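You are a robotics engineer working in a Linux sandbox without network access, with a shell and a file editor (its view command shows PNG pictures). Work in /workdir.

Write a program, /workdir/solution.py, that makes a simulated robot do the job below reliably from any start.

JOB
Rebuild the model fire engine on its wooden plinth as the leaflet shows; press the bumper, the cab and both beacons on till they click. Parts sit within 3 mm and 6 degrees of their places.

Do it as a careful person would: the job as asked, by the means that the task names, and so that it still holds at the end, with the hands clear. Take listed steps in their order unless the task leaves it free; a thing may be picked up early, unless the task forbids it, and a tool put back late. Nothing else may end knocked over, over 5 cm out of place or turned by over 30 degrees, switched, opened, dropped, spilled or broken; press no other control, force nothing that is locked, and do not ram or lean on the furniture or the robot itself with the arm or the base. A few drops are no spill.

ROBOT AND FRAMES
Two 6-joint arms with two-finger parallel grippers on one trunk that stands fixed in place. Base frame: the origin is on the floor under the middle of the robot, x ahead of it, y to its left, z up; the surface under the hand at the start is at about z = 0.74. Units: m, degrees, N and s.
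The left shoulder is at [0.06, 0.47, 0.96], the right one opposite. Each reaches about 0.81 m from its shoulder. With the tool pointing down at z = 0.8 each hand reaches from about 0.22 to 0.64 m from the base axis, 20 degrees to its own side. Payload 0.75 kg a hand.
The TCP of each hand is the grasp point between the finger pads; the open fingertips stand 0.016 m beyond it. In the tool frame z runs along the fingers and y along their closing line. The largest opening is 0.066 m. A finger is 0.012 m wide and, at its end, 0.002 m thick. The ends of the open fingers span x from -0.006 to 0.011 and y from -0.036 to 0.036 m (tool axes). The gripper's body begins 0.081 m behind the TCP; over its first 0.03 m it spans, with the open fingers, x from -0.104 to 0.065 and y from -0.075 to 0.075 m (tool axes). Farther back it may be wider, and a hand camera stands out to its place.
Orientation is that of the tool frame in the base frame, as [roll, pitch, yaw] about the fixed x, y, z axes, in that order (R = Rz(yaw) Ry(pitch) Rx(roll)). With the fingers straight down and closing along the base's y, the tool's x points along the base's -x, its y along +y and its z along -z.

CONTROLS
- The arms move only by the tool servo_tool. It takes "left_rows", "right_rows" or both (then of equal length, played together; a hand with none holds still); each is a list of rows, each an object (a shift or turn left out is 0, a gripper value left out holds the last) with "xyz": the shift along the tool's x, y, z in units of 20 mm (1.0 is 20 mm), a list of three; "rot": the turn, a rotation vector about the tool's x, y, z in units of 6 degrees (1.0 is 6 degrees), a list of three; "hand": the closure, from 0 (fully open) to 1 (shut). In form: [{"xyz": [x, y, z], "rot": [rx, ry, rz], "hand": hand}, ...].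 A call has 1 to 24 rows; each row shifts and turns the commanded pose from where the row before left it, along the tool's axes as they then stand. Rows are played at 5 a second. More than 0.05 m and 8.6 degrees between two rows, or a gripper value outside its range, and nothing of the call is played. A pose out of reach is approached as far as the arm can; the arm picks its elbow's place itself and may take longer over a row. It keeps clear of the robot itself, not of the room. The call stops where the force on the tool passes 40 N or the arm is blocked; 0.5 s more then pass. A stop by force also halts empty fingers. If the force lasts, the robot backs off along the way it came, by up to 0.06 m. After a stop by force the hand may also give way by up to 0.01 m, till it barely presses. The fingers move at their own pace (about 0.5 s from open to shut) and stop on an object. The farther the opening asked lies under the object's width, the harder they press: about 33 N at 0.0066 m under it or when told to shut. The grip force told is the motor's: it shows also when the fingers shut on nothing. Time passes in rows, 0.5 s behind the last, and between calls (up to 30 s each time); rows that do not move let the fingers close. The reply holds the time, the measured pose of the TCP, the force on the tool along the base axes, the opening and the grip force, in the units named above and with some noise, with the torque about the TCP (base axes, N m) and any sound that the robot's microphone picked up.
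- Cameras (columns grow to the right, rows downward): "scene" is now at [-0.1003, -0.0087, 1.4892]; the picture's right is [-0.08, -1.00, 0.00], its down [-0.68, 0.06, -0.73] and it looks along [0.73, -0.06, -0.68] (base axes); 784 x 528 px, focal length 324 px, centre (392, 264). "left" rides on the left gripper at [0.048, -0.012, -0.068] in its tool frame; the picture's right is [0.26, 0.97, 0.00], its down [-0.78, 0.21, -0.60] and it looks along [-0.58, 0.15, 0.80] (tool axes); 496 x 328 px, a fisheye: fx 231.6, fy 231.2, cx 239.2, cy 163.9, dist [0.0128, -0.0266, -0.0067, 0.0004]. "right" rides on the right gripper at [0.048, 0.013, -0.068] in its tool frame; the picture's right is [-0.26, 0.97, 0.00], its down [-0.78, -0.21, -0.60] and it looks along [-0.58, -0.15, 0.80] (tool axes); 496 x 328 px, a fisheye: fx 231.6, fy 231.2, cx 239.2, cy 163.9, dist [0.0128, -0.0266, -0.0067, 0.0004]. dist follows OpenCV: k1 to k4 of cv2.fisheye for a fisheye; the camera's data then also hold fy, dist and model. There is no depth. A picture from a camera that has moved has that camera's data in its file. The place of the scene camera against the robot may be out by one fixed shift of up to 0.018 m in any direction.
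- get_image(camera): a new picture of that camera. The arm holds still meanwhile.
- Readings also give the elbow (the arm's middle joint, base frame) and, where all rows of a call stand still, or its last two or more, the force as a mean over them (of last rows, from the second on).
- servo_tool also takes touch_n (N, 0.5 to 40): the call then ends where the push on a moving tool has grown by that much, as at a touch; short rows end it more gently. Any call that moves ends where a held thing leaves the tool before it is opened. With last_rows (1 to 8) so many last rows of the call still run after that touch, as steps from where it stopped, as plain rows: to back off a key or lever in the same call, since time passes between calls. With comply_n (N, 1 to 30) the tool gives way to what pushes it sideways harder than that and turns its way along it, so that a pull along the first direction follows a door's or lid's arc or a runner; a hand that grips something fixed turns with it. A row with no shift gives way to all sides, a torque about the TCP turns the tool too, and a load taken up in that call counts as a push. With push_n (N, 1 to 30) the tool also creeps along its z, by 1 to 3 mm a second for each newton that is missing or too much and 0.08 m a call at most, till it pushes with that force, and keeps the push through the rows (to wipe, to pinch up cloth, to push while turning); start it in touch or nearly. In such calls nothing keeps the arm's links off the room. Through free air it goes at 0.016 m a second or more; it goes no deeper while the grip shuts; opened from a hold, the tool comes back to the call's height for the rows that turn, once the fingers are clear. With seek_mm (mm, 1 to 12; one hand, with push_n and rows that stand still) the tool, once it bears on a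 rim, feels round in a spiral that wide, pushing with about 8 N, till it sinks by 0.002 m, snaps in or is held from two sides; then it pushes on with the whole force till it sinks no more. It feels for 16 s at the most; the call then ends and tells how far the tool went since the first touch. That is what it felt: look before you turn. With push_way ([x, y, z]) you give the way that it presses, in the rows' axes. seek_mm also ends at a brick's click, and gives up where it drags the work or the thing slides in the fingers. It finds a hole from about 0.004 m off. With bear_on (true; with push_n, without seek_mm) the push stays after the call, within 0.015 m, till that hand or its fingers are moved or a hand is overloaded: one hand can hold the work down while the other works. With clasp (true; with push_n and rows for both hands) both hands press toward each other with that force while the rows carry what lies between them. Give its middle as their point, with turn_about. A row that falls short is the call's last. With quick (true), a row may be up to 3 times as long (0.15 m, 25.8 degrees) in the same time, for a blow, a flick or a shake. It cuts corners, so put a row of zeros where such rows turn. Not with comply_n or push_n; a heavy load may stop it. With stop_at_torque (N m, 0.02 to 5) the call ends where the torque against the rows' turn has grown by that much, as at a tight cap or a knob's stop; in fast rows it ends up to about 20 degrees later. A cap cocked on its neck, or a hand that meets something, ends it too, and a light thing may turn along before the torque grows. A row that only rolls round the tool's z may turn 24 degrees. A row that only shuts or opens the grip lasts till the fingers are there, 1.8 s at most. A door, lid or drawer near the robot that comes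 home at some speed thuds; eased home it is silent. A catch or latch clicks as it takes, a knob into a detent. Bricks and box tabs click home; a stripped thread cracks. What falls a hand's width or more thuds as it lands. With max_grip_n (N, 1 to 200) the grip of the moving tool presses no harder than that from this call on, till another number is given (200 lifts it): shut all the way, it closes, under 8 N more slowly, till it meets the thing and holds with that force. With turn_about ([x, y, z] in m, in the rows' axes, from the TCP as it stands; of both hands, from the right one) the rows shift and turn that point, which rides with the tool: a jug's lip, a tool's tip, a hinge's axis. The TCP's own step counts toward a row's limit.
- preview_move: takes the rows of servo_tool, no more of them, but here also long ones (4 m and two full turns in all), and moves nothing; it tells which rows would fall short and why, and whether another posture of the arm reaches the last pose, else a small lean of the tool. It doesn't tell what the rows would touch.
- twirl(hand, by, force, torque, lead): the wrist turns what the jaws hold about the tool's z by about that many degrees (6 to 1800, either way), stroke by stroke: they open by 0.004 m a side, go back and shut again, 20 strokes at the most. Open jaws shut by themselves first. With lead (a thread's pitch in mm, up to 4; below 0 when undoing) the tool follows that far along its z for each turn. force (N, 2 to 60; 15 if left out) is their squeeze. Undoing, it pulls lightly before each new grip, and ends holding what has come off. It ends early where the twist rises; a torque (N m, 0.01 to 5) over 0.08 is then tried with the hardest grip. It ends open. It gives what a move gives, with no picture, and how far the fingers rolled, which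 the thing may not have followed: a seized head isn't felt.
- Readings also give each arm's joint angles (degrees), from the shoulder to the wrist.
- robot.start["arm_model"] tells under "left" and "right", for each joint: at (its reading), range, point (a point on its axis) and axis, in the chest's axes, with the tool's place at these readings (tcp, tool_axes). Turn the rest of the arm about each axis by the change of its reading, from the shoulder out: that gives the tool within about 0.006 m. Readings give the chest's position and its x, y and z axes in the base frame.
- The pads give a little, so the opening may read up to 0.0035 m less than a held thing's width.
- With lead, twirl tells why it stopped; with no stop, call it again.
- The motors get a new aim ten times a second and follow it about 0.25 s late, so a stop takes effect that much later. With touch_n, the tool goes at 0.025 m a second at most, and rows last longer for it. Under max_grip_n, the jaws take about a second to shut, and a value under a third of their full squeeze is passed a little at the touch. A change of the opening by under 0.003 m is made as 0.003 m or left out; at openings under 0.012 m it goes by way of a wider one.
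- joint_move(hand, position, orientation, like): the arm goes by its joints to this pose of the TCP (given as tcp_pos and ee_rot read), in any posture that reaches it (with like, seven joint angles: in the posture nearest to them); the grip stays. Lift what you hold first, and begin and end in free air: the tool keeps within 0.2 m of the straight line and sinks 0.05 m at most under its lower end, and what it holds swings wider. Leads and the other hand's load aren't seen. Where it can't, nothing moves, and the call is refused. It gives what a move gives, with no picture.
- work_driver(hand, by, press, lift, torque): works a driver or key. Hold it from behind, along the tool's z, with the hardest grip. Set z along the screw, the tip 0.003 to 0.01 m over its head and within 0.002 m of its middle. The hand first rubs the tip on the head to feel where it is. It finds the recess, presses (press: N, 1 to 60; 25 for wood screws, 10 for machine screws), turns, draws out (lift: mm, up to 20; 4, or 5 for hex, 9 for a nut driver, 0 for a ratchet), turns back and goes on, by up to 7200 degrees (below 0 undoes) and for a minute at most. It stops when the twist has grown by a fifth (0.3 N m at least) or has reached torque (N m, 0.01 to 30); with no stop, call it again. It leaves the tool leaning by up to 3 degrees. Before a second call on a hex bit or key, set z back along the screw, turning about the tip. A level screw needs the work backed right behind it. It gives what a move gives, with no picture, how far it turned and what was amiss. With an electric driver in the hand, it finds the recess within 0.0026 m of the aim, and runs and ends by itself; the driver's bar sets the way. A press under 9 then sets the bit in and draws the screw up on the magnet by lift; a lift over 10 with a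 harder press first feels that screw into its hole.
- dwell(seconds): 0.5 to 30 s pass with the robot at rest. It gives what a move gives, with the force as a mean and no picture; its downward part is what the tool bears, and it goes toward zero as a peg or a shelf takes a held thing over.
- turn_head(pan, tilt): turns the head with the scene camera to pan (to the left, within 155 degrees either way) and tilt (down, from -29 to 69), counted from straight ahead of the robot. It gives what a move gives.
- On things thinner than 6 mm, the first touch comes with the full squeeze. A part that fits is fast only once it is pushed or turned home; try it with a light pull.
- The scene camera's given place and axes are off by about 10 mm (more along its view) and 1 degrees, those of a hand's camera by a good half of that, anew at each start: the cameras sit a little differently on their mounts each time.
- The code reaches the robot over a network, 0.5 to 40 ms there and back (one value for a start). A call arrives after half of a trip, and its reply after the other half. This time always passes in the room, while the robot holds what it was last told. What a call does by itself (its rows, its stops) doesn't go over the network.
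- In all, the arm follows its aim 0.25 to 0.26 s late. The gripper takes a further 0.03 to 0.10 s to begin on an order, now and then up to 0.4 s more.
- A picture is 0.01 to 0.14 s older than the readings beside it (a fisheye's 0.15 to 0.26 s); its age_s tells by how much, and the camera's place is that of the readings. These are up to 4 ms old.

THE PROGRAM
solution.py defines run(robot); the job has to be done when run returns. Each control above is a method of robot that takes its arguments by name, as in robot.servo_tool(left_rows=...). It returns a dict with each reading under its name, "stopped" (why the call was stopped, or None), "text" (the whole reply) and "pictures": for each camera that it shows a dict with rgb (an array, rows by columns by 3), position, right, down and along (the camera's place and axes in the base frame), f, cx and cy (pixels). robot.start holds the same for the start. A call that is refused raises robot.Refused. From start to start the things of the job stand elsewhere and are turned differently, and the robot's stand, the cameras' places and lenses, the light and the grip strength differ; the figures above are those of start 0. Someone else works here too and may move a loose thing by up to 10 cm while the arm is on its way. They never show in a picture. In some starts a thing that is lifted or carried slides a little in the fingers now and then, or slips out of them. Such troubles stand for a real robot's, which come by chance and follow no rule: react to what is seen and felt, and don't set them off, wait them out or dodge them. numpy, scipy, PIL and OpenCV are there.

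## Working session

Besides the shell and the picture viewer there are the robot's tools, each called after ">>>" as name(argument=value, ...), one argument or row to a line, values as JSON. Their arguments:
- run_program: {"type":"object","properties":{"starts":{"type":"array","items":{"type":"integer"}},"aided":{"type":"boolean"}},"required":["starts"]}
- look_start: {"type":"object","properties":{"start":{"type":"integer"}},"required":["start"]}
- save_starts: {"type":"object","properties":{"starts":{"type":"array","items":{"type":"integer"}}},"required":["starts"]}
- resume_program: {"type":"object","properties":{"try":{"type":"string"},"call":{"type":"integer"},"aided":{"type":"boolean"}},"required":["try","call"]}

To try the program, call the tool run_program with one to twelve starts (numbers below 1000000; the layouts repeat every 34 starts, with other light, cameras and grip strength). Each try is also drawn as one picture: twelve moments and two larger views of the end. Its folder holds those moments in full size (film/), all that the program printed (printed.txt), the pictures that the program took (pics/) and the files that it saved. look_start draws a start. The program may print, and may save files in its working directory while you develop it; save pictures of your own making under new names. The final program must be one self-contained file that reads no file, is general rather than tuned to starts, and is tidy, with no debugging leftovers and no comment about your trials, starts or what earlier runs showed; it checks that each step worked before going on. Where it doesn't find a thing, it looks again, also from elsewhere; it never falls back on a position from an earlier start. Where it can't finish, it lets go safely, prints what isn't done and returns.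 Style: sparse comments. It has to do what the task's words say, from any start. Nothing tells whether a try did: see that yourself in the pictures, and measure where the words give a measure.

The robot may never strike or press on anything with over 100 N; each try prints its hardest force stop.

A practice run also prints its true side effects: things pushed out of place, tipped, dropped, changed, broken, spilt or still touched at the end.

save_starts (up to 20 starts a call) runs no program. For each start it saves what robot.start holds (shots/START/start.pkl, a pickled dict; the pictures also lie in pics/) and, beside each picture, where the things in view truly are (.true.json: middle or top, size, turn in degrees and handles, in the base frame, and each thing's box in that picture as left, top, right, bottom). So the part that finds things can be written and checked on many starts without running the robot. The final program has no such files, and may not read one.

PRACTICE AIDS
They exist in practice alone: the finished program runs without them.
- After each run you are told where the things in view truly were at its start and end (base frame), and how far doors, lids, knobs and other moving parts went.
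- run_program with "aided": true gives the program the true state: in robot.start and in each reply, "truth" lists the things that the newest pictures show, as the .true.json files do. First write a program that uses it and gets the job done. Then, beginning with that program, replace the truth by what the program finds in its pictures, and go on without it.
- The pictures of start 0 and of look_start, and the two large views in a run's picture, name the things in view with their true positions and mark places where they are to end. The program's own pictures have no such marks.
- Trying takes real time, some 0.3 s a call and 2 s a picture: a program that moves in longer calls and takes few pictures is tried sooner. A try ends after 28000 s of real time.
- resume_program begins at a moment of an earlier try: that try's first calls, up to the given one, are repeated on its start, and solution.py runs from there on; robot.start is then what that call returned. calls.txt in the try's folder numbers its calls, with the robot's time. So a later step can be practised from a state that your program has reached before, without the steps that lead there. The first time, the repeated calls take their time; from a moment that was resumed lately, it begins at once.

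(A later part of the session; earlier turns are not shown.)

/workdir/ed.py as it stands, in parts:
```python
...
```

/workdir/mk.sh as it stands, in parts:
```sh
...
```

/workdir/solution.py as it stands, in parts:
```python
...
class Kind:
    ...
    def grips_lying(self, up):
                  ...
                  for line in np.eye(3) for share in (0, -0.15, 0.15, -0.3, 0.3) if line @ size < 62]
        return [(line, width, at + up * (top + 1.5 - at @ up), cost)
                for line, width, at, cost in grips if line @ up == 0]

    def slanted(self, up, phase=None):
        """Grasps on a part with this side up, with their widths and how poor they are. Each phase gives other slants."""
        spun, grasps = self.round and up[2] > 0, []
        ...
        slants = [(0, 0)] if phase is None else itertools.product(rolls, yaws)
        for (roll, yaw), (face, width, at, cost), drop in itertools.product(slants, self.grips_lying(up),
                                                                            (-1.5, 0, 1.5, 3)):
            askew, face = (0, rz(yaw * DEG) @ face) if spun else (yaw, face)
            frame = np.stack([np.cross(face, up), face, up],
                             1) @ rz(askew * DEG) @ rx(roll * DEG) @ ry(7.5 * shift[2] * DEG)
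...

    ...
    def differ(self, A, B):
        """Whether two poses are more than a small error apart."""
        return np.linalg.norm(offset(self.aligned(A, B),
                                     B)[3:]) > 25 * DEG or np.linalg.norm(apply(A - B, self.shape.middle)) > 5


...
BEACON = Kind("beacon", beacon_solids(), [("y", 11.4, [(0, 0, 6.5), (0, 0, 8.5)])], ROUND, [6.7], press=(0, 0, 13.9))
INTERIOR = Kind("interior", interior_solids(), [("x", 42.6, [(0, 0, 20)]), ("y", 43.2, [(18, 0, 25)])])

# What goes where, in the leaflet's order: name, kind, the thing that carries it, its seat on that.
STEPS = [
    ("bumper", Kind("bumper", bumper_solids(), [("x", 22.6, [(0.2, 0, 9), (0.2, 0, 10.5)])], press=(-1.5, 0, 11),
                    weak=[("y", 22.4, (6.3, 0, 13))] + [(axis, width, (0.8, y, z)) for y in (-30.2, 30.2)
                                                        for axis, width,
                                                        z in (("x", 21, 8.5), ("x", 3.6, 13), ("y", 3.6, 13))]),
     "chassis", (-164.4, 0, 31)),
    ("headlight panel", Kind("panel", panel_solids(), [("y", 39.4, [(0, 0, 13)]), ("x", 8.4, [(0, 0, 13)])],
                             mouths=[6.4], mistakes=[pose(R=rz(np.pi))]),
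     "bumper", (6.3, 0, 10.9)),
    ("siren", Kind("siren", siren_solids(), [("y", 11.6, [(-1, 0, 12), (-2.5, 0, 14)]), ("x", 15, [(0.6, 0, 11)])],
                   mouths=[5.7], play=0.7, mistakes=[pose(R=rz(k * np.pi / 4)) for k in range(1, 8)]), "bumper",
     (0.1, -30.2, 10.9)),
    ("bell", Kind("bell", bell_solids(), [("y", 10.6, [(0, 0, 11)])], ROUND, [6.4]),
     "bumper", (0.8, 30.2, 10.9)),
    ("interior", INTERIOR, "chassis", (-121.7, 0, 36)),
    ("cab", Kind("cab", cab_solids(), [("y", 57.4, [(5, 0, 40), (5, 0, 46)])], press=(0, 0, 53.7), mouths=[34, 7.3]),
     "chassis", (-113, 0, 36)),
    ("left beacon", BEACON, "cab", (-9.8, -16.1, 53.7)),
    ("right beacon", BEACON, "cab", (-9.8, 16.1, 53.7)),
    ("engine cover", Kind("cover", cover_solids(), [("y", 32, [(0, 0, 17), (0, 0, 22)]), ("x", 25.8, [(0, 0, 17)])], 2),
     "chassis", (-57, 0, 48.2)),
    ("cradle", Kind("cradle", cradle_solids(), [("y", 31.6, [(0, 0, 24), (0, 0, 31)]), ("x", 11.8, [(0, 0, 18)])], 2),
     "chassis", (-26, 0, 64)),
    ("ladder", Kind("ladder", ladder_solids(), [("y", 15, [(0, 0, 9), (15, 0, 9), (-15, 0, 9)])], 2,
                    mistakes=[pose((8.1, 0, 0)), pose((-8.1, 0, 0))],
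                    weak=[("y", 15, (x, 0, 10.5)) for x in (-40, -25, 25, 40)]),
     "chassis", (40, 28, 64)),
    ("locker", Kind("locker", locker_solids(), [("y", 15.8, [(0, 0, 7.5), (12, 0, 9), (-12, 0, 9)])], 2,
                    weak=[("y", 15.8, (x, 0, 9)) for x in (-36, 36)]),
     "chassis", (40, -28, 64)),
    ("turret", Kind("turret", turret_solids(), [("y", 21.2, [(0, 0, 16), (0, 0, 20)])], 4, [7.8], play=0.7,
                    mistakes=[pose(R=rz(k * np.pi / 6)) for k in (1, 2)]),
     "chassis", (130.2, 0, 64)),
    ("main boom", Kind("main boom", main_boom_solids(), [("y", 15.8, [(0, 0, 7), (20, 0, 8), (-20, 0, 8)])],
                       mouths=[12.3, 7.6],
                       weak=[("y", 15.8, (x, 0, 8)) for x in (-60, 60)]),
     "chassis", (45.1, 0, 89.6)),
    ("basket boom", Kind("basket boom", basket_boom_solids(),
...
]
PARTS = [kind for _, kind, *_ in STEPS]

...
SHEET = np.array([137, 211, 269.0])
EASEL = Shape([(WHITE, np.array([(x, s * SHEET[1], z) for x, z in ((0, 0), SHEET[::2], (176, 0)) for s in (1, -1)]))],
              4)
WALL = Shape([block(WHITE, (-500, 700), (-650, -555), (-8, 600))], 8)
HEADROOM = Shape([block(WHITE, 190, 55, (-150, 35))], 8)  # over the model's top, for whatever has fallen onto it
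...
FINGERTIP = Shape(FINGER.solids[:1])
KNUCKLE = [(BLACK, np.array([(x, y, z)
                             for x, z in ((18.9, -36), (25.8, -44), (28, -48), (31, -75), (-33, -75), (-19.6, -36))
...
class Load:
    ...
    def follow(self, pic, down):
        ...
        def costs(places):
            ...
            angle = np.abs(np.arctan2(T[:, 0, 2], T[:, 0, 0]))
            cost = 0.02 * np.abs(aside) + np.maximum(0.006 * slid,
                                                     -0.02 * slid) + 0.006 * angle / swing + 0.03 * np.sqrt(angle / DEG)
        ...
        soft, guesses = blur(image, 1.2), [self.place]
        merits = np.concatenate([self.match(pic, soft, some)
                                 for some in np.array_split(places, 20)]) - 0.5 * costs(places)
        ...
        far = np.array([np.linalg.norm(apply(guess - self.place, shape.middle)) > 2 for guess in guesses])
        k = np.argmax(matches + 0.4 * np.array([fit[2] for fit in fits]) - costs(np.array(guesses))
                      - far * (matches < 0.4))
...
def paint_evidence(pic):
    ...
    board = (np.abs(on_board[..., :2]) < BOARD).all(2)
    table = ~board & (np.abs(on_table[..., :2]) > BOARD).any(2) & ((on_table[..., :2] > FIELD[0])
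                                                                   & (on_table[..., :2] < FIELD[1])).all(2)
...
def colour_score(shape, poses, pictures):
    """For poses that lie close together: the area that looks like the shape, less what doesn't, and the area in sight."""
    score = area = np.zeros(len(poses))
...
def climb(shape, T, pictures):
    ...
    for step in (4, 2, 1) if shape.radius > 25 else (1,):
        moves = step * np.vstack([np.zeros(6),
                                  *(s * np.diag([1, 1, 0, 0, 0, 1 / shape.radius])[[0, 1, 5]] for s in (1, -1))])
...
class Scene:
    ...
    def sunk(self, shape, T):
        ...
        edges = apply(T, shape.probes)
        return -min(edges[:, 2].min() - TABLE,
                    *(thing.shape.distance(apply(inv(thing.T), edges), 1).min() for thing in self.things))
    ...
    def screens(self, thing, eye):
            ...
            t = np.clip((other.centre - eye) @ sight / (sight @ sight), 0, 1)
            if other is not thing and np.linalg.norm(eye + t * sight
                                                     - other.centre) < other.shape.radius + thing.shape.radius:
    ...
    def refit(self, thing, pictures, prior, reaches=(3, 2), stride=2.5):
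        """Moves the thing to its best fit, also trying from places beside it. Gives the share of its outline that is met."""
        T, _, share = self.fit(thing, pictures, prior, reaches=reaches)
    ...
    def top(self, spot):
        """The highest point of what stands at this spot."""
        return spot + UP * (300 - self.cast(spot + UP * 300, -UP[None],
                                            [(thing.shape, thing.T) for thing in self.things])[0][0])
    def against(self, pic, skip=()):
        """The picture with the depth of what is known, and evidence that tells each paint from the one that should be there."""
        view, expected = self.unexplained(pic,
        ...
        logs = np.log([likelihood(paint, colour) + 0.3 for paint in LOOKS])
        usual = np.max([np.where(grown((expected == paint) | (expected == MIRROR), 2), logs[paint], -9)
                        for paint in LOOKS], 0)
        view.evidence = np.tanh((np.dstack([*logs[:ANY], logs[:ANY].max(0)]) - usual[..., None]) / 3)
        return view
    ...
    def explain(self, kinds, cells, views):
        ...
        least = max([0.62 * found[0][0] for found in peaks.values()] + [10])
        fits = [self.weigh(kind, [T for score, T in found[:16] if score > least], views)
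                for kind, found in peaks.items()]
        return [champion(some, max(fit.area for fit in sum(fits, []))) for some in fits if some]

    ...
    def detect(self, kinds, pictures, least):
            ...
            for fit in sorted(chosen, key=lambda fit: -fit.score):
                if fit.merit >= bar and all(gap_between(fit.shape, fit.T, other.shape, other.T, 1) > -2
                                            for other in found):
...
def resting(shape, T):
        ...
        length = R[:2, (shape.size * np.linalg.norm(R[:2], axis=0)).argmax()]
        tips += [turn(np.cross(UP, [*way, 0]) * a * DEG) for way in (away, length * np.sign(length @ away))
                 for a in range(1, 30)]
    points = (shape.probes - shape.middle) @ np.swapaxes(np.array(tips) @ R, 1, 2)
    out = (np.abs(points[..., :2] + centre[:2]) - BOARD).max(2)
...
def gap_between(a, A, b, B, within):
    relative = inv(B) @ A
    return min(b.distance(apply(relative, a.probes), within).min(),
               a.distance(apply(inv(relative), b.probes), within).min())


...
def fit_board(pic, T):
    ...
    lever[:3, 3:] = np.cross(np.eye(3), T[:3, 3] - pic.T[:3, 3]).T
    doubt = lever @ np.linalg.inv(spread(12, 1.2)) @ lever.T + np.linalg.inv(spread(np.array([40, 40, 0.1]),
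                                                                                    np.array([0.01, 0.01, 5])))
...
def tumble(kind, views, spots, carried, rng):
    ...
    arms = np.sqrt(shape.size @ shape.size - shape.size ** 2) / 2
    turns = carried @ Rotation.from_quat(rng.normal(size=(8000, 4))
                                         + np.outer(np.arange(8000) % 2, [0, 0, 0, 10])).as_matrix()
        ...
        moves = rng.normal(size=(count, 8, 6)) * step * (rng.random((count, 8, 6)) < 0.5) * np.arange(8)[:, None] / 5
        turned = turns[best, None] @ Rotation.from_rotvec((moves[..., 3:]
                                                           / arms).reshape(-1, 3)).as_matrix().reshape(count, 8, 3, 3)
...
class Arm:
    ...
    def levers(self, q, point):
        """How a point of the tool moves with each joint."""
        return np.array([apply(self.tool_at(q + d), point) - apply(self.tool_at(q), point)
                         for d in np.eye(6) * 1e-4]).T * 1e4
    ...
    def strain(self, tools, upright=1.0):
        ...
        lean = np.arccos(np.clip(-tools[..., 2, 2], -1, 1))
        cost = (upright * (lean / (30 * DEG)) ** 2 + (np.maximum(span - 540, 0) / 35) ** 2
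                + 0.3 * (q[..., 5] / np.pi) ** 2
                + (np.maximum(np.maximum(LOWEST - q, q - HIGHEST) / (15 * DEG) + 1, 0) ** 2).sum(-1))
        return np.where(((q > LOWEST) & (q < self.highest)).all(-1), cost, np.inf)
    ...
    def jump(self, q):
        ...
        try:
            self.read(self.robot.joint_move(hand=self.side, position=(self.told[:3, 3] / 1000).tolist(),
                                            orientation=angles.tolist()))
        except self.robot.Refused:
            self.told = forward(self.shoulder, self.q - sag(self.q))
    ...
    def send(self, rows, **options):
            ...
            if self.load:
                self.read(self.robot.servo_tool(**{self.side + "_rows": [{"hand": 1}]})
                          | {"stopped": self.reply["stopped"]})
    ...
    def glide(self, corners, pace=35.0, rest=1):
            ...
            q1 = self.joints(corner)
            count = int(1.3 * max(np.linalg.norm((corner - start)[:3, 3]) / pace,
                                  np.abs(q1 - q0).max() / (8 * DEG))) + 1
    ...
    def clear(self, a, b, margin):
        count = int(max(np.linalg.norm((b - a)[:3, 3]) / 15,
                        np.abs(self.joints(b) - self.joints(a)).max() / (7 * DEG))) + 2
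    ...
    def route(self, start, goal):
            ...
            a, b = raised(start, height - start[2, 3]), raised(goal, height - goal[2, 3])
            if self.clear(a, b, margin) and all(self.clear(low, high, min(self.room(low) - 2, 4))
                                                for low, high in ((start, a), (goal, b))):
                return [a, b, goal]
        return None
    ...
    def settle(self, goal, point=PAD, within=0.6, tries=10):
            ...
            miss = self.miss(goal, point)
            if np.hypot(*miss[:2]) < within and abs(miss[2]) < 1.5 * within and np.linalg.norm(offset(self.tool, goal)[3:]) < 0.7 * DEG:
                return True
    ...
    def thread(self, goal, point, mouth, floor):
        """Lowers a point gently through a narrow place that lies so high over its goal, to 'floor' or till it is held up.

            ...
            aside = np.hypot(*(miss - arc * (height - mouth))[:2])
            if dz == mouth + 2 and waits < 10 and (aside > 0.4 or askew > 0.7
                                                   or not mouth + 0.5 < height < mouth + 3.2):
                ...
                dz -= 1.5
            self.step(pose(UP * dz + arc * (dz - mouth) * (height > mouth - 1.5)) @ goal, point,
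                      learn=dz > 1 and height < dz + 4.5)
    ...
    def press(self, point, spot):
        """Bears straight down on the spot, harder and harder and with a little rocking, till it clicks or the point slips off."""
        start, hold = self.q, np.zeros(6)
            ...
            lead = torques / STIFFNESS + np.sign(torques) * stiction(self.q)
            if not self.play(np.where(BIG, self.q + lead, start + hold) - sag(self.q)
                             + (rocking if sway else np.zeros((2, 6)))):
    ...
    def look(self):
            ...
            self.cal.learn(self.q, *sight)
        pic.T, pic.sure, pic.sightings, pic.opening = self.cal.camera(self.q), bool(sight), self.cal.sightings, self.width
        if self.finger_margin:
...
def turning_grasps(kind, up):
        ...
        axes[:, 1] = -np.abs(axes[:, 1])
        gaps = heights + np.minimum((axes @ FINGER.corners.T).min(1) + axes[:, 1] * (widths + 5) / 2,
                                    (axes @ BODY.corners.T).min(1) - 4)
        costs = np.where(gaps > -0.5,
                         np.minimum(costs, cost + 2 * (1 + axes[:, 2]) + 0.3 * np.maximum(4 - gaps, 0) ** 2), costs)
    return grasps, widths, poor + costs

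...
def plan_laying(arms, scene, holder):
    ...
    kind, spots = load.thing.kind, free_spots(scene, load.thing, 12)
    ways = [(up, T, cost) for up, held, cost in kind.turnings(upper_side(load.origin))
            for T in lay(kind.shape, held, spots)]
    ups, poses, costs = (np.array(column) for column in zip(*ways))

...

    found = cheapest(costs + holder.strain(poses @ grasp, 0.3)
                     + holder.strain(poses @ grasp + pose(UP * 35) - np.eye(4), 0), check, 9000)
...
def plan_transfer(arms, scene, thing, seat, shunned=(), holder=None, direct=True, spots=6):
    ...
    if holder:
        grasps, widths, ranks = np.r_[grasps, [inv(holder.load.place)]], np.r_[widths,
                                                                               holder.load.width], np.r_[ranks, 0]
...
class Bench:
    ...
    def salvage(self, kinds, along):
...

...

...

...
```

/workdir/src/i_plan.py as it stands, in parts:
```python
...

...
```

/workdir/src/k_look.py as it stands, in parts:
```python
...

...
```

```bash
cd /workdir && cat >> ed.py <<'EOF'
import textwrap
def rep(f,prefix,new,n=1):
    L=open(_p(f)).read().split('\n'); k=[i for i,l in enumerate(L) if l.strip().startswith(prefix)]; assert len(k)==1,(f,prefix,len(k))
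    k=k[0]; pad=L[k][:len(L[k])-len(L[k].lstrip())]; L[k:k+n]=[pad+l if l else l for l in new.strip('\n').split('\n')]; open(_p(f),'w').write('\n'.join(L))
EOF
cat > /tmp/t1.py <<'EOF'
from ed import *
f='b_qkit'
rep(f,'return [(line, width, at + up * (top','''
return [(line, width, at + up * (top + 1.5 - at @ up), cost)
        for line, width, at, cost in grips if line @ up == 0]''')
rep(f,'"""Grasps on a part with this side up','"""Grasps on a part with this side up, their widths and how poor they are. Each phase gives other slants."""')
rep(f,'for (roll, yaw), (face, width, at, cost), drop','''
drops = (-1.5, 0, 1.5, 3)
for (roll, yaw), (face, width, at, cost), drop in itertools.product(slants, self.grips_lying(up), drops):''')
rep(f,'frame = np.stack([np.cross(face','''
level = np.stack([np.cross(face, up), face, up], 1)
frame = level @ rz(askew * DEG) @ rx(roll * DEG) @ ry(7.5 * shift[2] * DEG)''')
rep(f,'return np.linalg.norm(offset(self.aligned(A, B)','''
return (np.linalg.norm(offset(self.aligned(A, B), B)[3:]) > 25 * DEG
        or np.linalg.norm(apply(A - B, self.shape.middle)) > 5)''')
cut(f,'INTERIOR = Kind(','PARTS = [kind','''INTERIOR = Kind("interior", interior_solids(), [("x", 42.6, [(0, 0, 20)]), ("y", 43.2, [(18, 0, 25)])])
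BUMPER = Kind("bumper", bumper_solids(), [("x", 22.6, [(0.2, 0, 9), (0.2, 0, 10.5)])], press=(-1.5, 0, 11),
              weak=[("y", 22.4, (6.3, 0, 13))] + [
                  (axis, width, (0.8, y, z)) for y in (-30.2, 30.2)
                  for axis, width, z in (("x", 21, 8.5), ("x", 3.6, 13), ("y", 3.6, 13))])
PANEL = Kind("panel", panel_solids(), [("y", 39.4, [(0, 0, 13)]), ("x", 8.4, [(0, 0, 13)])],
             mouths=[6.4], mistakes=[pose(R=rz(np.pi))])
SIREN = Kind("siren", siren_solids(), [("y", 11.6, [(-1, 0, 12), (-2.5, 0, 14)]), ("x", 15, [(0.6, 0, 11)])],
             mouths=[5.7], play=0.7, mistakes=[pose(R=rz(k * np.pi / 4)) for k in range(1, 8)])
BELL = Kind("bell", bell_solids(), [("y", 10.6, [(0, 0, 11)])], ROUND, [6.4])
CAB = Kind("cab", cab_solids(), [("y", 57.4, [(5, 0, 40), (5, 0, 46)])], press=(0, 0, 53.7), mouths=[34, 7.3])
COVER = Kind("cover", cover_solids(), [("y", 32, [(0, 0, 17), (0, 0, 22)]), ("x", 25.8, [(0, 0, 17)])], 2)
CRADLE = Kind("cradle", cradle_solids(), [("y", 31.6, [(0, 0, 24), (0, 0, 31)]), ("x", 11.8, [(0, 0, 18)])], 2)
LADDER = Kind("ladder", ladder_solids(), [("y", 15, [(0, 0, 9), (15, 0, 9), (-15, 0, 9)])], 2,
              mistakes=[pose((8.1, 0, 0)), pose((-8.1, 0, 0))],
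              weak=[("y", 15, (x, 0, 10.5)) for x in (-40, -25, 25, 40)])
LOCKER = Kind("locker", locker_solids(), [("y", 15.8, [(0, 0, 7.5), (12, 0, 9), (-12, 0, 9)])], 2,
              weak=[("y", 15.8, (x, 0, 9)) for x in (-36, 36)])
TURRET = Kind("turret", turret_solids(), [("y", 21.2, [(0, 0, 16), (0, 0, 20)])], 4, [7.8], play=0.7,
              mistakes=[pose(R=rz(k * np.pi / 6)) for k in (1, 2)])
MAIN_BOOM = Kind("main boom", main_boom_solids(), [("y", 15.8, [(0, 0, 7), (20, 0, 8), (-20, 0, 8)])],
                 mouths=[12.3, 7.6], weak=[("y", 15.8, (x, 0, 8)) for x in (-60, 60)])
BASKET_BOOM = Kind("basket boom", basket_boom_solids(), [("y", 13.8, [(-20, 0, 6.5), (0, 0, 7.5), (-40, 0, 7.5)])],
                   tail=(-80, 0, 11.8), weak=[("y", 13.8, (x, 0, 7.5)) for x in (-75, 50)])
BASKET = Kind("basket", basket_solids(), [("y", 36, [(0, 0, 15), (0, 0, 20)]), ("x", 23.8, [(0, 0, 17)])], 2, [6.8],
              play=0.7)

# What goes where, in the leaflet's order: name, kind, the thing that carries it, its seat on that.
STEPS = [
    ("bumper", BUMPER, "chassis", (-164.4, 0, 31)),
    ("headlight panel", PANEL, "bumper", (6.3, 0, 10.9)),
    ("siren", SIREN, "bumper", (0.1, -30.2, 10.9)),
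    ("bell", BELL, "bumper", (0.8, 30.2, 10.9)),
    ("interior", INTERIOR, "chassis", (-121.7, 0, 36)),
    ("cab", CAB, "chassis", (-113, 0, 36)),
    ("left beacon", BEACON, "cab", (-9.8, -16.1, 53.7)),
    ("right beacon", BEACON, "cab", (-9.8, 16.1, 53.7)),
    ("engine cover", COVER, "chassis", (-57, 0, 48.2)),
    ("cradle", CRADLE, "chassis", (-26, 0, 64)),
    ("ladder", LADDER, "chassis", (40, 28, 64)),
    ("locker", LOCKER, "chassis", (40, -28, 64)),
    ("turret", TURRET, "chassis", (130.2, 0, 64)),
    ("main boom", MAIN_BOOM, "chassis", (45.1, 0, 89.6)),
    ("basket boom", BASKET_BOOM, "main boom", (16.7, 0, 14.6)),
    ("basket", BASKET, "basket boom", (100.9, 0, 2.8)),
]
''')
rep(f,'EASEL = Shape(','''
EASEL = Shape([(WHITE, np.array([(x, s * SHEET[1], z)
                                 for x, z in ((0, 0), SHEET[::2], (176, 0)) for s in (1, -1)]))], 4)''')
rep(f,'KNUCKLE = ','''
KNUCKLE = [(BLACK, np.array([  # the finger's root as the camera sees it
    (x, y, z) for x, z in ((18.9, -36), (25.8, -44), (28, -48), (31, -75), (-33, -75), (-19.6, -36))
    for y in (5 - 0.09 * (z + 36), 27)]))]''',2)
f='e_load'
rep(f,'cost = 0.02 * np.abs(aside)','''
cost = (0.02 * np.abs(aside) + np.maximum(0.006 * slid, -0.02 * slid)
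        + 0.006 * angle / swing + 0.03 * np.sqrt(angle / DEG))''')
rep(f,'merits = np.concatenate([self.match','''
merits = np.concatenate([self.match(pic, soft, some) for some in np.array_split(places, 20)])
merits = merits - 0.5 * costs(places)''')
rep(f,'k = np.argmax(matches','''
shares = np.array([fit[2] for fit in fits])
k = np.argmax(matches + 0.4 * shares - costs(np.array(guesses)) - far * (matches < 0.4))''')
f='f_find'
rep(f,'table = ~board & (np.abs','''
xy = on_table[..., :2]
table = ~board & (np.abs(xy) > BOARD).any(2) & ((xy > FIELD[0]) & (xy < FIELD[1])).all(2)''')
rep(f,'"""For poses that lie close','"""For poses close together: the area that looks like the shape, less what doesn\'t, and the area in sight."""')
rep(f,'moves = step * np.vstack([np.zeros(6)','''
ways = np.diag([1, 1, 0, 0, 0, 1 / shape.radius])[[0, 1, 5]]
moves = step * np.vstack([np.zeros(6), ways, -ways])''')
f='g_scene'
rep(f,'return -min(edges[:, 2].min() - TABLE','''
gaps = [thing.shape.distance(apply(inv(thing.T), edges), 1).min() for thing in self.things]
return -min(edges[:, 2].min() - TABLE, *gaps)''')
rep(f,'if other is not thing and np.linalg.norm(eye + t','''
aside = np.linalg.norm(eye + t * sight - other.centre)
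if other is not thing and aside < other.shape.radius + thing.shape.radius:''')
rep(f,'"""Moves the thing to its best fit','"""Moves the thing to its best fit, also trying from places beside it. Gives the share of its outline met."""')
rep(f,'return spot + UP * (300 - self.cast','''
depths, _ = self.cast(spot + UP * 300, -UP[None], [(thing.shape, thing.T) for thing in self.things])
return spot + UP * (300 - depths[0])''')
rep(f,'"""The picture with the depth of what is known','''
"""The picture with the depth of what is known, and evidence that tells each paint from the one expected."""
view = self.unexplained(pic, [thing for thing in self.things if thing.kind])
view.depth, expected = np.zeros(pic.free.shape, np.float32), np.full(pic.free.shape, TOP)
rays = pic.ray(pic.pixels[view.free]) @ pic.T[:3, :3].T
known = [(thing.shape, thing.T) for thing in self.things if thing not in skip]
view.depth[view.free], expected[view.free] = self.cast(pic.T[:3, 3], rays, known)''',5)
rep(f,'usual = np.max([np.where(grown','''
usual = np.max([np.where(grown((expected == paint) | (expected == MIRROR), 2), logs[paint], -9)
                for paint in LOOKS], 0)''')
rep(f,'fits = [self.weigh(kind','''
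fits = [self.weigh(kind, [T for score, T in found[:16] if score > least], views)
        for kind, found in peaks.items()]''')
rep(f,'if fit.merit >= bar and all(','''
gaps = (gap_between(fit.shape, fit.T, other.shape, other.T, 1) for other in found)
if fit.merit >= bar and all(gap > -2 for gap in gaps):''')
rep(f,'tips += [turn(np.cross(UP','''
tips += [turn(np.cross(UP, [*way, 0]) * a * DEG)
         for way in (away, length * np.sign(length @ away)) for a in range(1, 30)]''')
rep(f,'return min(b.distance(apply(relative','''
return min(b.distance(apply(relative, a.probes), within).min(),
           a.distance(apply(inv(relative), b.probes), within).min())''')
rep(f,'doubt = lever @ np.linalg.inv','''
lying = spread(np.array([40, 40, 0.1]), np.array([0.01, 0.01, 5]))
prior = np.linalg.inv(lever @ np.linalg.inv(spread(12, 1.2)) @ lever.T + np.linalg.inv(lying))
return fit_shape(Scene().board.shape, T, [(pic, np.eye(4), [])], prior, (10, 7, 5, 3, 2, 2), most=500)[0]''',2)
f='g_stray'
rep(f,'turns = carried @ Rotation','''
quaternions = rng.normal(size=(8000, 4)) + np.outer(np.arange(8000) % 2, [0, 0, 0, 10])
turns = carried @ Rotation.from_quat(quaternions).as_matrix()
centres = rng.choice(spots, len(turns))
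centres = centres + (turns @ (rng.uniform(-0.4, 0.4, (len(turns), 3, 1)) * shape.size[:, None]))[..., 0]''',2)
rep(f,'turned = turns[best, None]','''
swings = Rotation.from_rotvec((moves[..., 3:] / arms).reshape(-1, 3)).as_matrix()
turned = turns[best, None] @ swings.reshape(count, 8, 3, 3)''')
f='h_arm'
rep(f,'return np.array([apply(self.tool_at(q + d)','''
here = apply(self.tool_at(q), point)
return np.array([apply(self.tool_at(q + d), point) - here for d in np.eye(6) * 1e-4]).T * 1e4''')
rep(f,'cost = (upright * (lean','''
cost = (upright * (lean / (30 * DEG)) ** 2 + (np.maximum(span - 540, 0) / 35) ** 2
        + 0.3 * (q[..., 5] / np.pi) ** 2''')
rep(f,'self.read(self.robot.joint_move','''
self.read(self.robot.joint_move(hand=self.side, position=(self.told[:3, 3] / 1000).tolist(),
                                orientation=angles.tolist()))''')
rep(f,'self.read(self.robot.servo_tool(**{self.side + "_rows": [{"hand": 1}]})','''
reply = self.robot.servo_tool(**{self.side + "_rows": [{"hand": 1}]})
self.read(reply | {"stopped": self.reply["stopped"]})''')
rep(f,'count = int(1.3 * max(','''
length = np.linalg.norm((corner - start)[:3, 3])
count = int(1.3 * max(length / pace, np.abs(q1 - q0).max() / (8 * DEG))) + 1''')
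rep(f,'count = int(max(np.linalg.norm((b - a)','''
swing = np.abs(self.joints(b) - self.joints(a)).max()
count = int(max(np.linalg.norm((b - a)[:3, 3]) / 15, swing / (7 * DEG))) + 2''')
rep(f,'if self.clear(a, b, margin) and all(','''
if self.clear(a, b, margin) and all(self.clear(low, high, min(self.room(low) - 2, 4))
                                    for low, high in ((start, a), (goal, b))):''')
rep(f,'if np.hypot(*miss[:2]) < within and','''
askew = np.linalg.norm(offset(self.tool, goal)[3:])
if np.hypot(*miss[:2]) < within and abs(miss[2]) < 1.5 * within and askew < 0.7 * DEG:''')
rep(f,'"""Lowers a point gently','''
"""Lowers a point gently through a narrow place so high over its goal, to 'floor' or till it is held up.''')
rep(f,'if dz == mouth + 2 and waits < 10','''
poised = aside <= 0.4 and askew <= 0.7 and mouth + 0.5 < height < mouth + 3.2
if dz == mouth + 2 and waits < 10 and not poised:''')
rep(f,'self.step(pose(UP * dz + arc','''
aim = pose(UP * dz + arc * (dz - mouth) * (height > mouth - 1.5)) @ goal
self.step(aim, point, learn=dz > 1 and height < dz + 4.5)''')
rep(f,'"""Bears straight down on the spot','"""Bears down on the spot, harder and harder and rocking a little, till it clicks or the point slips off."""')
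rep(f,'if not self.play(np.where(BIG, self.q + lead','''
command = np.where(BIG, self.q + lead, start + hold) - sag(self.q)
if not self.play(command + (rocking if sway else np.zeros((2, 6)))):''')
rep(f,'pic.T, pic.sure, pic.sightings','''
pic.T, pic.opening = self.cal.camera(self.q), self.width
pic.sure, pic.sightings = bool(sight), self.cal.sightings''')
f='i_plan'
rep(f,'if cheapest(costs, lambda a, s, g','''
if cheapest(costs, lambda a, s, g: best_opening(
        scene, thing, T @ kind.spins[s], kind.grasps[g], kind.widths[g], 0.2), 300):''')
rep(f,'gaps = heights + np.minimum(','''
gaps = heights + np.minimum((axes @ FINGER.corners.T).min(1) + axes[:, 1] * (widths + 5) / 2,
                            (axes @ BODY.corners.T).min(1) - 4)
total = cost + 2 * (1 + axes[:, 2]) + 0.3 * np.maximum(4 - gaps, 0) ** 2
costs = np.where(gaps > -0.5, np.minimum(costs, total), costs)''',2)
rep(f,'ways = [(up, T, cost)','''
ways = [(up, T, cost) for up, held, cost in kind.turnings(upper_side(load.origin))
        for T in lay(kind.shape, held, spots)]''')
rep(f,'found = cheapest(costs + holder.strain','''
tools = poses @ grasp
costs = costs + holder.strain(tools, 0.3) + holder.strain(tools + pose(UP * 35) - np.eye(4), 0)
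found = cheapest(costs, check, 9000)''')
rep(f,'grasps, widths, ranks = np.r_[grasps','''
grasps = np.r_[grasps, [inv(holder.load.place)]]
widths, ranks = np.r_[widths, holder.load.width], np.r_[ranks, 0]''')
rep(f,'return plan_transfer(arms, scene, thing, seat, shunned, holder, direct, 24)','''
if spots < 24 and best[0].min() < np.inf:
    return plan_transfer(arms, scene, thing, seat, shunned, holder, direct, 24)
return None''')
f='k_look'
rep(f,'for tilt in (20, 45, 45, 45):','''
distance = max(115, kind.shape.radius + 50)
for tilt in (20, 45, 45, 45):
    closer += filter(None, [self.view(thing.centre, distance, tilt, closer, across=thing.length / 2)])''',2)
rep(f,'looked = [spot for i, spot','''
looked = [spot for i, spot in enumerate(self.clues)
          if all(np.linalg.norm(spot - other) > 80 for other in self.clues[:i])]''')
rep(f,'and pic.shows(pic.project(thing.centre)) and','''
and pic.shows(pic.project(thing.centre))
and pic.T[:3, 2] @ unit(thing.centre - pic.T[:3, 3]) > central]''')
f='m_job'
rep(f,'plans = [(plan_transfer(self.arms','''
plans = [(plan_transfer(self.arms, self.scene, thing, seat, shunned,
                        direct=thing.lead > 0.1 or not ground(thing.centre)), thing)''')
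rep(f,'astray = offset(arm.load.place','''
turned = np.linalg.norm(offset(arm.load.place, inv(plan.grasp))[3:])
shifted = np.linalg.norm(apply(arm.load.place @ plan.grasp, PAD) - PAD)
note("   astray", turned / DEG, apply(arm.load.place @ plan.grasp, PAD) - PAD)
if plan.goal is None or turned > 6 * DEG or shifted > 3:''',3)
rep(f,'plan = attempt < 2 and (plan_transfer','''
plan = attempt < 2 and (
    plan_transfer(self.arms, self.scene, arm.load.thing, self.seat(step), holder=arm, direct=False)
    or plan_laying(self.arms, self.scene, arm))''',2)
rep(f,'moved = np.abs(apply(alone','''
shifts = apply(alone, thing.shape.corners) - apply(thing.T, thing.shape.corners)
moved = np.abs(shifts).max() > 2 and not thing.kind.round''')
rep(f,'"""Looks at a loose part again','"""Looks at a loose part again and fits it by outline and colours. Gives the picture and the likeness."""')
rep(f,'margin = next((m for m in (16','''
roomy = (m for m in (16, 11, 7) if self.scene.hand_gap(tool, min(arm.width + m, OPEN), [thing], 3) > 1.5)
margin = next(roomy, 4)''')
rep(f,'T, _, share = self.scene.fit(chassis','''
T = self.scene.fit(chassis, chassis.pictures, rest_prior(chassis, 1.0, 0.4), reaches=(4, 3, 2), most=700)[0]
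note("   watch chassis", fmt(offset(T, chassis.T)))''',2)
rep(f,'T, _, share = self.scene.fit(carrier','''
prior = spread(np.array([0.5, 0.5, 0.1]), np.array([0.1, 0.1, 0.4]))
carrier.T = self.scene.fit(carrier, [pic], prior, reaches=(3, 2), most=500)[0]''',3)
rep(f,'"""How much better a picture suits','"""How much better a picture suits a part on its seat than off, how surely it is there, and where if off."""')
rep(f,'lifts = [pose((0, 0, 0.8))','''
lifts = [pose((0, 0, 0.8)), pose((0, 0, 7.3))]
lifts += [pose((0, 0, 4), ry(s / shape.size[0])) for s in (10, -10) if shape.size[0] > 80]''')
rep(f,'fits.append((share + red_match','''
favour = self.scene.favours(pic, thing, T, fits[0][2] if fits else T)
fits.append((share + red_match(shape, T, [pic]) + favour, seated, T))''')
rep(f,'on, off = (max((fit for fit','''
on, off = (max((fit for fit in fits if fit[1] == seated), key=lambda fit: fit[0],
               default=(fits[0][0] - 1, seated, seat)) for seated in (True, False))''',2)
rep(f,'if not (pic := self.view(thing.centre, max(110','''
pic = self.view(thing.centre, max(110, thing.shape.radius + 30), 48, pictures, across=thing.length)
if not pic:''')
rep(f,'costs, arm = min(((touch_strains','''
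options = [(touch_strains(arm, tools), arm) for arm in self.arms]
costs, arm = min(options, key=lambda option: option[0].min() + option[1].parked)''')
rep(f,'found = cheapest(costs, lambda i: (0.3','''
found = cheapest(costs, lambda i: (
    0.3 * max(4 - self.scene.hand_gap(tools[i], 0, [thing], 4), 0) ** 2, 0), 400)''')
rep(f,'print("Stopped: %s.','''
left = [name for name, *_ in STEPS if name not in builder.built]
print("Stopped: %s. Not done: %s." % (trouble, ", ".join(left)))''')
EOF
./mk.sh x_log; (timeout 280 ./py fake2.py 11 2>&1 | tail -1); ./py /tmp/t1.py && ./mk.sh && python3 /tmp/lint.py; awk 'length>120' solution.py; ./mk.sh x_log; (timeout 280 ./py fake2.py 11 2>&1 | tail -1)
```

```text
built 16 calls 2079 pictures 372 troubles []
attr never read []
Counter({110: 113, 120: 6})
built 16 calls 2079 pictures 372 troubles []
```

```bash
cd /workdir && ./mk.sh && python3 /tmp/lint.py; grep -n "note(\|truth\|open(\|pickle\|np.load\|imread" solution.py | head; wc solution.py; python3 -c "import ast;ast.parse(open('solution.py').read())"
```

```text
attr never read []
Counter({110: 113, 120: 6})
765:# Arm kinematics, and how far the readings are from the truth
  2745  17770 138669 solution.py
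```

>>> run_program(
  starts=[228,229,230,231,232,233],
  aided=false,
)

```text
start 228: the program ran to its end; ended at 1620 s after 1418 calls; force stops 0; side effects: none; picture: runs/047_start228/film.png
truly, at the start (base frame, m): fire engine chassis middle [0.511, -0.047, 0.784], turned -90.0 degrees; headlight panel middle [0.639, 0.236, 0.749], turned 94.0 degrees; siren middle [0.49, 0.255, 0.758], turned 125.0 degrees; cab interior middle [0.406, 0.173, 0.765], turned 174.0 degrees; engine cover middle [0.333, 0.082, 0.761], turned -100.0 degrees; tool locker middle [0.604, -0.311, 0.755], turned 140.0 degrees; yellow ladder middle [0.517, -0.397, 0.755], turned -90.0 degrees; boom cradle middle [0.37, -0.464, 0.767], turned 154.0 degrees; boom turret middle [0.306, -0.294, 0.764], turned 166.0 degrees; main boom middle [0.401, -0.052, 0.758], turned -88.0 degrees; basket boom middle [0.331, -0.062, 0.754], turned -89.0 degrees; rescue basket middle [0.377, -0.208, 0.76], turned -119.0 degrees; front bumper middle [0.64, 0.285, 0.753], turned -84.0 degrees; fire engine cab middle [0.552, 0.366, 0.778], turned -128.0 degrees; amber beacon middle [0.353, 0.184, 0.755], turned -179.0 degrees; amber beacon middle [0.419, -0.202, 0.755], turned -150.0 degrees
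truly, at the end (base frame, m): fire engine chassis middle [0.511, -0.046, 0.784], turned -90.0 degrees; headlight panel middle [0.51, 0.111, 0.8], turned -90.0 degrees; siren middle [0.48, 0.117, 0.8], turned -90.0 degrees; cab interior middle [0.51, 0.076, 0.801], turned -90.0 degrees; engine cover middle [0.51, 0.011, 0.809], turned -90.0 degrees; tool locker middle [0.482, -0.086, 0.819], turned -90.0 degrees; boom cradle middle [0.51, -0.02, 0.831], turned 91.0 degrees; boom turret middle [0.511, -0.176, 0.828], turned 90.0 degrees; main boom middle [0.51, -0.091, 0.848], turned -89.0 degrees; basket boom middle [0.511, -0.108, 0.858], turned -90.0 degrees; rescue basket middle [0.511, -0.209, 0.868], turned -90.0 degrees; front bumper middle [0.51, 0.118, 0.788], turned -90.0 degrees; fire engine cab middle [0.51, 0.066, 0.814], turned -90.0 degrees; amber beacon middle [0.494, 0.076, 0.845], turned -116.0 degrees

start 229: the program ran to its end; ended at 2119 s after 1225 calls; force stops 0; side effects: none; picture: runs/047_start229/film.png
truly, at the start (base frame, m): fire engine chassis middle [0.504, -0.144, 0.784], turned -91.0 degrees; headlight panel middle [0.597, 0.2, 0.757], turned 133.0 degrees; brass bell middle [0.478, 0.171, 0.756], turned -22.0 degrees; siren middle [0.477, 0.075, 0.758], turned 154.0 degrees; cab interior middle [0.311, 0.139, 0.765], turned -46.0 degrees; engine cover middle [0.356, 0.065, 0.761], turned 34.0 degrees; tool locker middle [0.581, -0.483, 0.755], turned -22.0 degrees; yellow ladder middle [0.549, -0.395, 0.755], turned 14.0 degrees; boom cradle middle [0.392, -0.013, 0.767], turned 174.0 degrees; boom turret middle [0.439, -0.545, 0.764], turned -31.0 degrees; main boom middle [0.394, -0.147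, 0.758], turned -89.0 degrees; basket boom middle [0.338, -0.143, 0.754], turned -100.0 degrees; rescue basket middle [0.33, -0.319, 0.76], turned 141.0 degrees; front bumper middle [0.596, 0.114, 0.756], turned -140.0 degrees; fire engine cab middle [0.503, 0.265, 0.778], turned 175.0 degrees; amber beacon middle [0.362, 0.285, 0.755], turned -67.0 degrees
truly, at the end (base frame, m): fire engine chassis middle [0.501, -0.142, 0.784], turned -90.0 degrees; headlight panel middle [0.5, -0.007, 0.788], turned 75.0 degrees; brass bell middle [0.555, 0.133, 0.756], turned -159.0 degrees; siren middle [0.471, 0.02, 0.8], turned -89.0 degrees; cab interior middle [0.311, 0.139, 0.765], turned -46.0 degrees; engine cover middle [0.356, 0.065, 0.761], turned 34.0 degrees; tool locker middle [0.581, -0.483, 0.755], turned -22.0 degrees; yellow ladder middle [0.549, -0.395, 0.755], turned 14.0 degrees; boom cradle middle [0.392, -0.013, 0.767], turned 175.0 degrees; boom turret middle [0.439, -0.545, 0.764], turned -31.0 degrees; main boom middle [0.394, -0.147, 0.758], turned -89.0 degrees; basket boom middle [0.338, -0.143, 0.754], turned -100.0 degrees; rescue basket middle [0.33, -0.319, 0.76], turned 141.0 degrees; front bumper middle [0.501, 0.022, 0.788], turned -89.0 degrees; fire engine cab middle [0.516, 0.263, 0.778], turned 173.0 degrees; amber beacon middle [0.362, 0.285, 0.755], turned -67.0 degrees
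Stopped: the bell won't go on. Not done: bell, interior, cab, left beacon, right beacon, engine cover, cradle, ladder, locker, turret, main boom, basket boom, basket.

start 230: the program ran to its end; ended at 1544 s after 1285 calls; force stops 0; side effects: none; picture: runs/047_start230/film.png
truly, at the start (base frame, m): fire engine chassis middle [0.493, -0.048, 0.784], turned -89.0 degrees; headlight panel middle [0.539, 0.278, 0.757], turned 120.0 degrees; brass bell middle [0.62, 0.253, 0.748], turned -127.0 degrees; siren middle [0.484, 0.302, 0.758], turned 111.0 degrees; cab interior middle [0.37, 0.315, 0.765], turned 142.0 degrees; engine cover middle [0.308, 0.258, 0.761], turned 55.0 degrees; tool locker middle [0.547, -0.415, 0.755], turned -21.0 degrees; yellow ladder middle [0.585, -0.322, 0.752], turned 9.0 degrees; boom cradle middle [0.362, -0.228, 0.767], turned -59.0 degrees; boom turret middle [0.294, -0.262, 0.764], turned -179.0 degrees; main boom middle [0.383, -0.054, 0.758], turned -87.0 degrees; basket boom middle [0.31, -0.051, 0.754], turned 95.0 degrees; rescue basket middle [0.355, -0.384, 0.76], turned -120.0 degrees; front bumper middle [0.503, 0.214, 0.756], turned -93.0 degrees; fire engine cab middle [0.569, 0.367, 0.778], turned 82.0 degrees; amber beacon middle [0.412, 0.235, 0.755], turned 43.0 degrees
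truly, at the end (base frame, m): fire engine chassis middle [0.493, -0.048, 0.784], turned -89.0 degrees; headlight panel middle [0.491, 0.11, 0.8], turned -89.0 degrees; siren middle [0.461, 0.115, 0.8], turned -89.0 degrees; cab interior middle [0.491, 0.074, 0.801], turned -90.0 degrees; engine cover middle [0.492, 0.01, 0.809], turned 91.0 degrees; tool locker middle [0.465, -0.088, 0.819], turned 91.0 degrees; boom cradle middle [0.493, -0.022, 0.831], turned 90.0 degrees; boom turret middle [0.494, -0.178, 0.828], turned -180.0 degrees; main boom middle [0.494, -0.093, 0.848], turned -90.0 degrees; basket boom middle [0.493, -0.11, 0.858], turned -90.0 degrees; rescue basket middle [0.494, -0.21, 0.868], turned -89.0 degrees; front bumper middle [0.491, 0.116, 0.788], turned -89.0 degrees; fire engine cab middle [0.492, 0.065, 0.814], turned -90.0 degrees; amber beacon middle [0.476, 0.074, 0.845], turned 76.0 degrees; amber beacon middle [0.508, 0.075, 0.845], turned 22.0 degrees

start 231: the program ran to its end; ended at 1763 s after 1484 calls; force stops 0; side effects: none; picture: runs/047_start231/film.png
truly, at the start (base frame, m): fire engine chassis middle [0.511, -0.047, 0.784], turned -90.0 degrees; headlight panel middle [0.525, 0.312, 0.757], turned 90.0 degrees; siren middle [0.688, 0.211, 0.75], turned -23.0 degrees; cab interior middle [0.388, 0.402, 0.763], turned 55.0 degrees; engine cover middle [0.401, 0.189, 0.761], turned 25.0 degrees; tool locker middle [0.506, -0.29, 0.755], turned 3.0 degrees; yellow ladder middle [0.488, -0.391, 0.755], turned -83.0 degrees; boom cradle middle [0.413, -0.306, 0.767], turned 49.0 degrees; boom turret middle [0.563, -0.443, 0.764], turned -58.0 degrees; main boom middle [0.401, -0.052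, 0.758], turned -88.0 degrees; basket boom middle [0.336, -0.039, 0.754], turned -91.0 degrees; rescue basket middle [0.331, -0.232, 0.76], turned 6.0 degrees; front bumper middle [0.622, 0.326, 0.755], turned 93.0 degrees; fire engine cab middle [0.373, 0.31, 0.778], turned 84.0 degrees; amber beacon middle [0.297, 0.222, 0.755], turned 66.0 degrees; amber beacon middle [0.377, 0.146, 0.755], turned -54.0 degrees
truly, at the end (base frame, m): fire engine chassis middle [0.509, -0.045, 0.784], turned -90.0 degrees; headlight panel middle [0.51, 0.112, 0.8], turned -90.0 degrees; siren middle [0.479, 0.117, 0.8], turned -90.0 degrees; cab interior middle [0.51, 0.076, 0.801], turned -90.0 degrees; engine cover middle [0.509, 0.011, 0.809], turned -90.0 degrees; tool locker middle [0.481, -0.085, 0.819], turned 90.0 degrees; boom cradle middle [0.509, -0.019, 0.831], turned 90.0 degrees; boom turret middle [0.509, -0.175, 0.828], turned -90.0 degrees; main boom middle [0.509, -0.09, 0.848], turned -90.0 degrees; basket boom middle [0.509, -0.107, 0.858], turned -90.0 degrees; rescue basket middle [0.509, -0.207, 0.868], turned 90.0 degrees; front bumper middle [0.509, 0.118, 0.788], turned -90.0 degrees; fire engine cab middle [0.509, 0.067, 0.814], turned -90.0 degrees; amber beacon middle [0.493, 0.077, 0.845], turned -100.0 degrees

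start 232: the program ran to its end; ended at 1924 s after 1571 calls; force stops 0; side effects: none; picture: runs/047_start232/film.png
truly, at the start (base frame, m): fire engine chassis middle [0.55, -0.14, 0.784], turned -91.0 degrees; headlight panel middle [0.572, 0.08, 0.757], turned -103.0 degrees; cab interior middle [0.375, 0.122, 0.765], turned -82.0 degrees; engine cover middle [0.355, 0.199, 0.761], turned 72.0 degrees; tool locker middle [0.714, -0.373, 0.747], turned -173.0 degrees; yellow ladder middle [0.605, -0.486, 0.755], turned -88.0 degrees; boom cradle middle [0.356, -0.438, 0.767], turned 102.0 degrees; boom turret middle [0.407, -0.385, 0.764], turned -75.0 degrees; main boom middle [0.426, -0.095, 0.758], turned -78.0 degrees; basket boom middle [0.37, -0.151, 0.754], turned -90.0 degrees; rescue basket middle [0.359, -0.294, 0.76], turned 86.0 degrees; front bumper middle [0.604, 0.149, 0.756], turned 5.0 degrees; fire engine cab middle [0.468, 0.164, 0.778], turned -124.0 degrees; amber beacon middle [0.468, 0.289, 0.755], turned -64.0 degrees; amber beacon middle [0.334, -0.185, 0.755], turned -150.0 degrees; green work board middle [0.479, -0.138, 0.744], turned -91.0 degrees
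truly, at the end (base frame, m): fire engine chassis middle [0.55, -0.14, 0.784], turned -91.0 degrees; headlight panel middle [0.553, 0.018, 0.8], turned -90.0 degrees; brass bell middle [0.583, 0.023, 0.799], turned -99.0 degrees; siren middle [0.523, 0.023, 0.8], turned -91.0 degrees; cab interior middle [0.552, -0.018, 0.801], turned -91.0 degrees; engine cover middle [0.551, -0.082, 0.809], turned 89.0 degrees; tool locker middle [0.522, -0.179, 0.819], turned -90.0 degrees; boom cradle middle [0.551, -0.113, 0.831], turned -91.0 degrees; boom turret middle [0.548, -0.269, 0.828], turned -91.0 degrees; main boom middle [0.55, -0.184, 0.848], turned -91.0 degrees; basket boom middle [0.549, -0.201, 0.858], turned -91.0 degrees; rescue basket middle [0.547, -0.301, 0.868], turned 89.0 degrees; front bumper middle [0.553, 0.024, 0.788], turned -91.0 degrees; fire engine cab middle [0.552, -0.027, 0.814], turned -91.0 degrees

start 233: the program ran to its end; ended at 1765 s after 1434 calls; force stops 0; side effects: none; picture: runs/047_start233/film.png
truly, at the start (base frame, m): fire engine chassis middle [0.511, -0.047, 0.784], turned -90.0 degrees; headlight panel middle [0.644, 0.228, 0.749], turned -66.0 degrees; brass bell middle [0.521, 0.313, 0.756], turned -60.0 degrees; siren middle [0.622, 0.294, 0.75], turned 26.0 degrees; cab interior middle [0.397, 0.289, 0.765], turned 144.0 degrees; engine cover middle [0.409, 0.213, 0.761], turned -80.0 degrees; tool locker middle [0.611, -0.342, 0.755], turned 135.0 degrees; yellow ladder middle [0.479, -0.397, 0.755], turned 26.0 degrees; boom cradle middle [0.369, -0.314, 0.767], turned 83.0 degrees; boom turret middle [0.31, -0.352, 0.764], turned 96.0 degrees; main boom middle [0.358, -0.189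, 0.758], turned 88.0 degrees; basket boom middle [0.308, -0.077, 0.754], turned -97.0 degrees; rescue basket middle [0.404, -0.486, 0.76], turned 151.0 degrees; front bumper middle [0.5, 0.279, 0.756], turned -88.0 degrees; fire engine cab middle [0.569, 0.409, 0.776], turned -61.0 degrees; amber beacon middle [0.321, 0.284, 0.755], turned 68.0 degrees
truly, at the end (base frame, m): fire engine chassis middle [0.511, -0.047, 0.784], turned -90.0 degrees; headlight panel middle [0.511, 0.111, 0.8], turned -91.0 degrees; siren middle [0.481, 0.116, 0.8], turned -91.0 degrees; cab interior middle [0.512, 0.074, 0.801], turned -90.0 degrees; engine cover middle [0.511, 0.01, 0.809], turned -90.0 degrees; tool locker middle [0.484, -0.087, 0.819], turned -90.0 degrees; boom cradle middle [0.511, -0.021, 0.831], turned -90.0 degrees; boom turret middle [0.511, -0.177, 0.828], turned 90.0 degrees; main boom middle [0.512, -0.092, 0.848], turned -90.0 degrees; basket boom middle [0.512, -0.109, 0.858], turned -90.0 degrees; rescue basket middle [0.512, -0.209, 0.868], turned -91.0 degrees; front bumper middle [0.511, 0.117, 0.788], turned -90.0 degrees; fire engine cab middle [0.511, 0.066, 0.814], turned -90.0 degrees; amber beacon middle [0.527, 0.075, 0.845], turned -131.0 degrees; amber beacon middle [0.495, 0.075, 0.845], turned 63.0 degrees
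```

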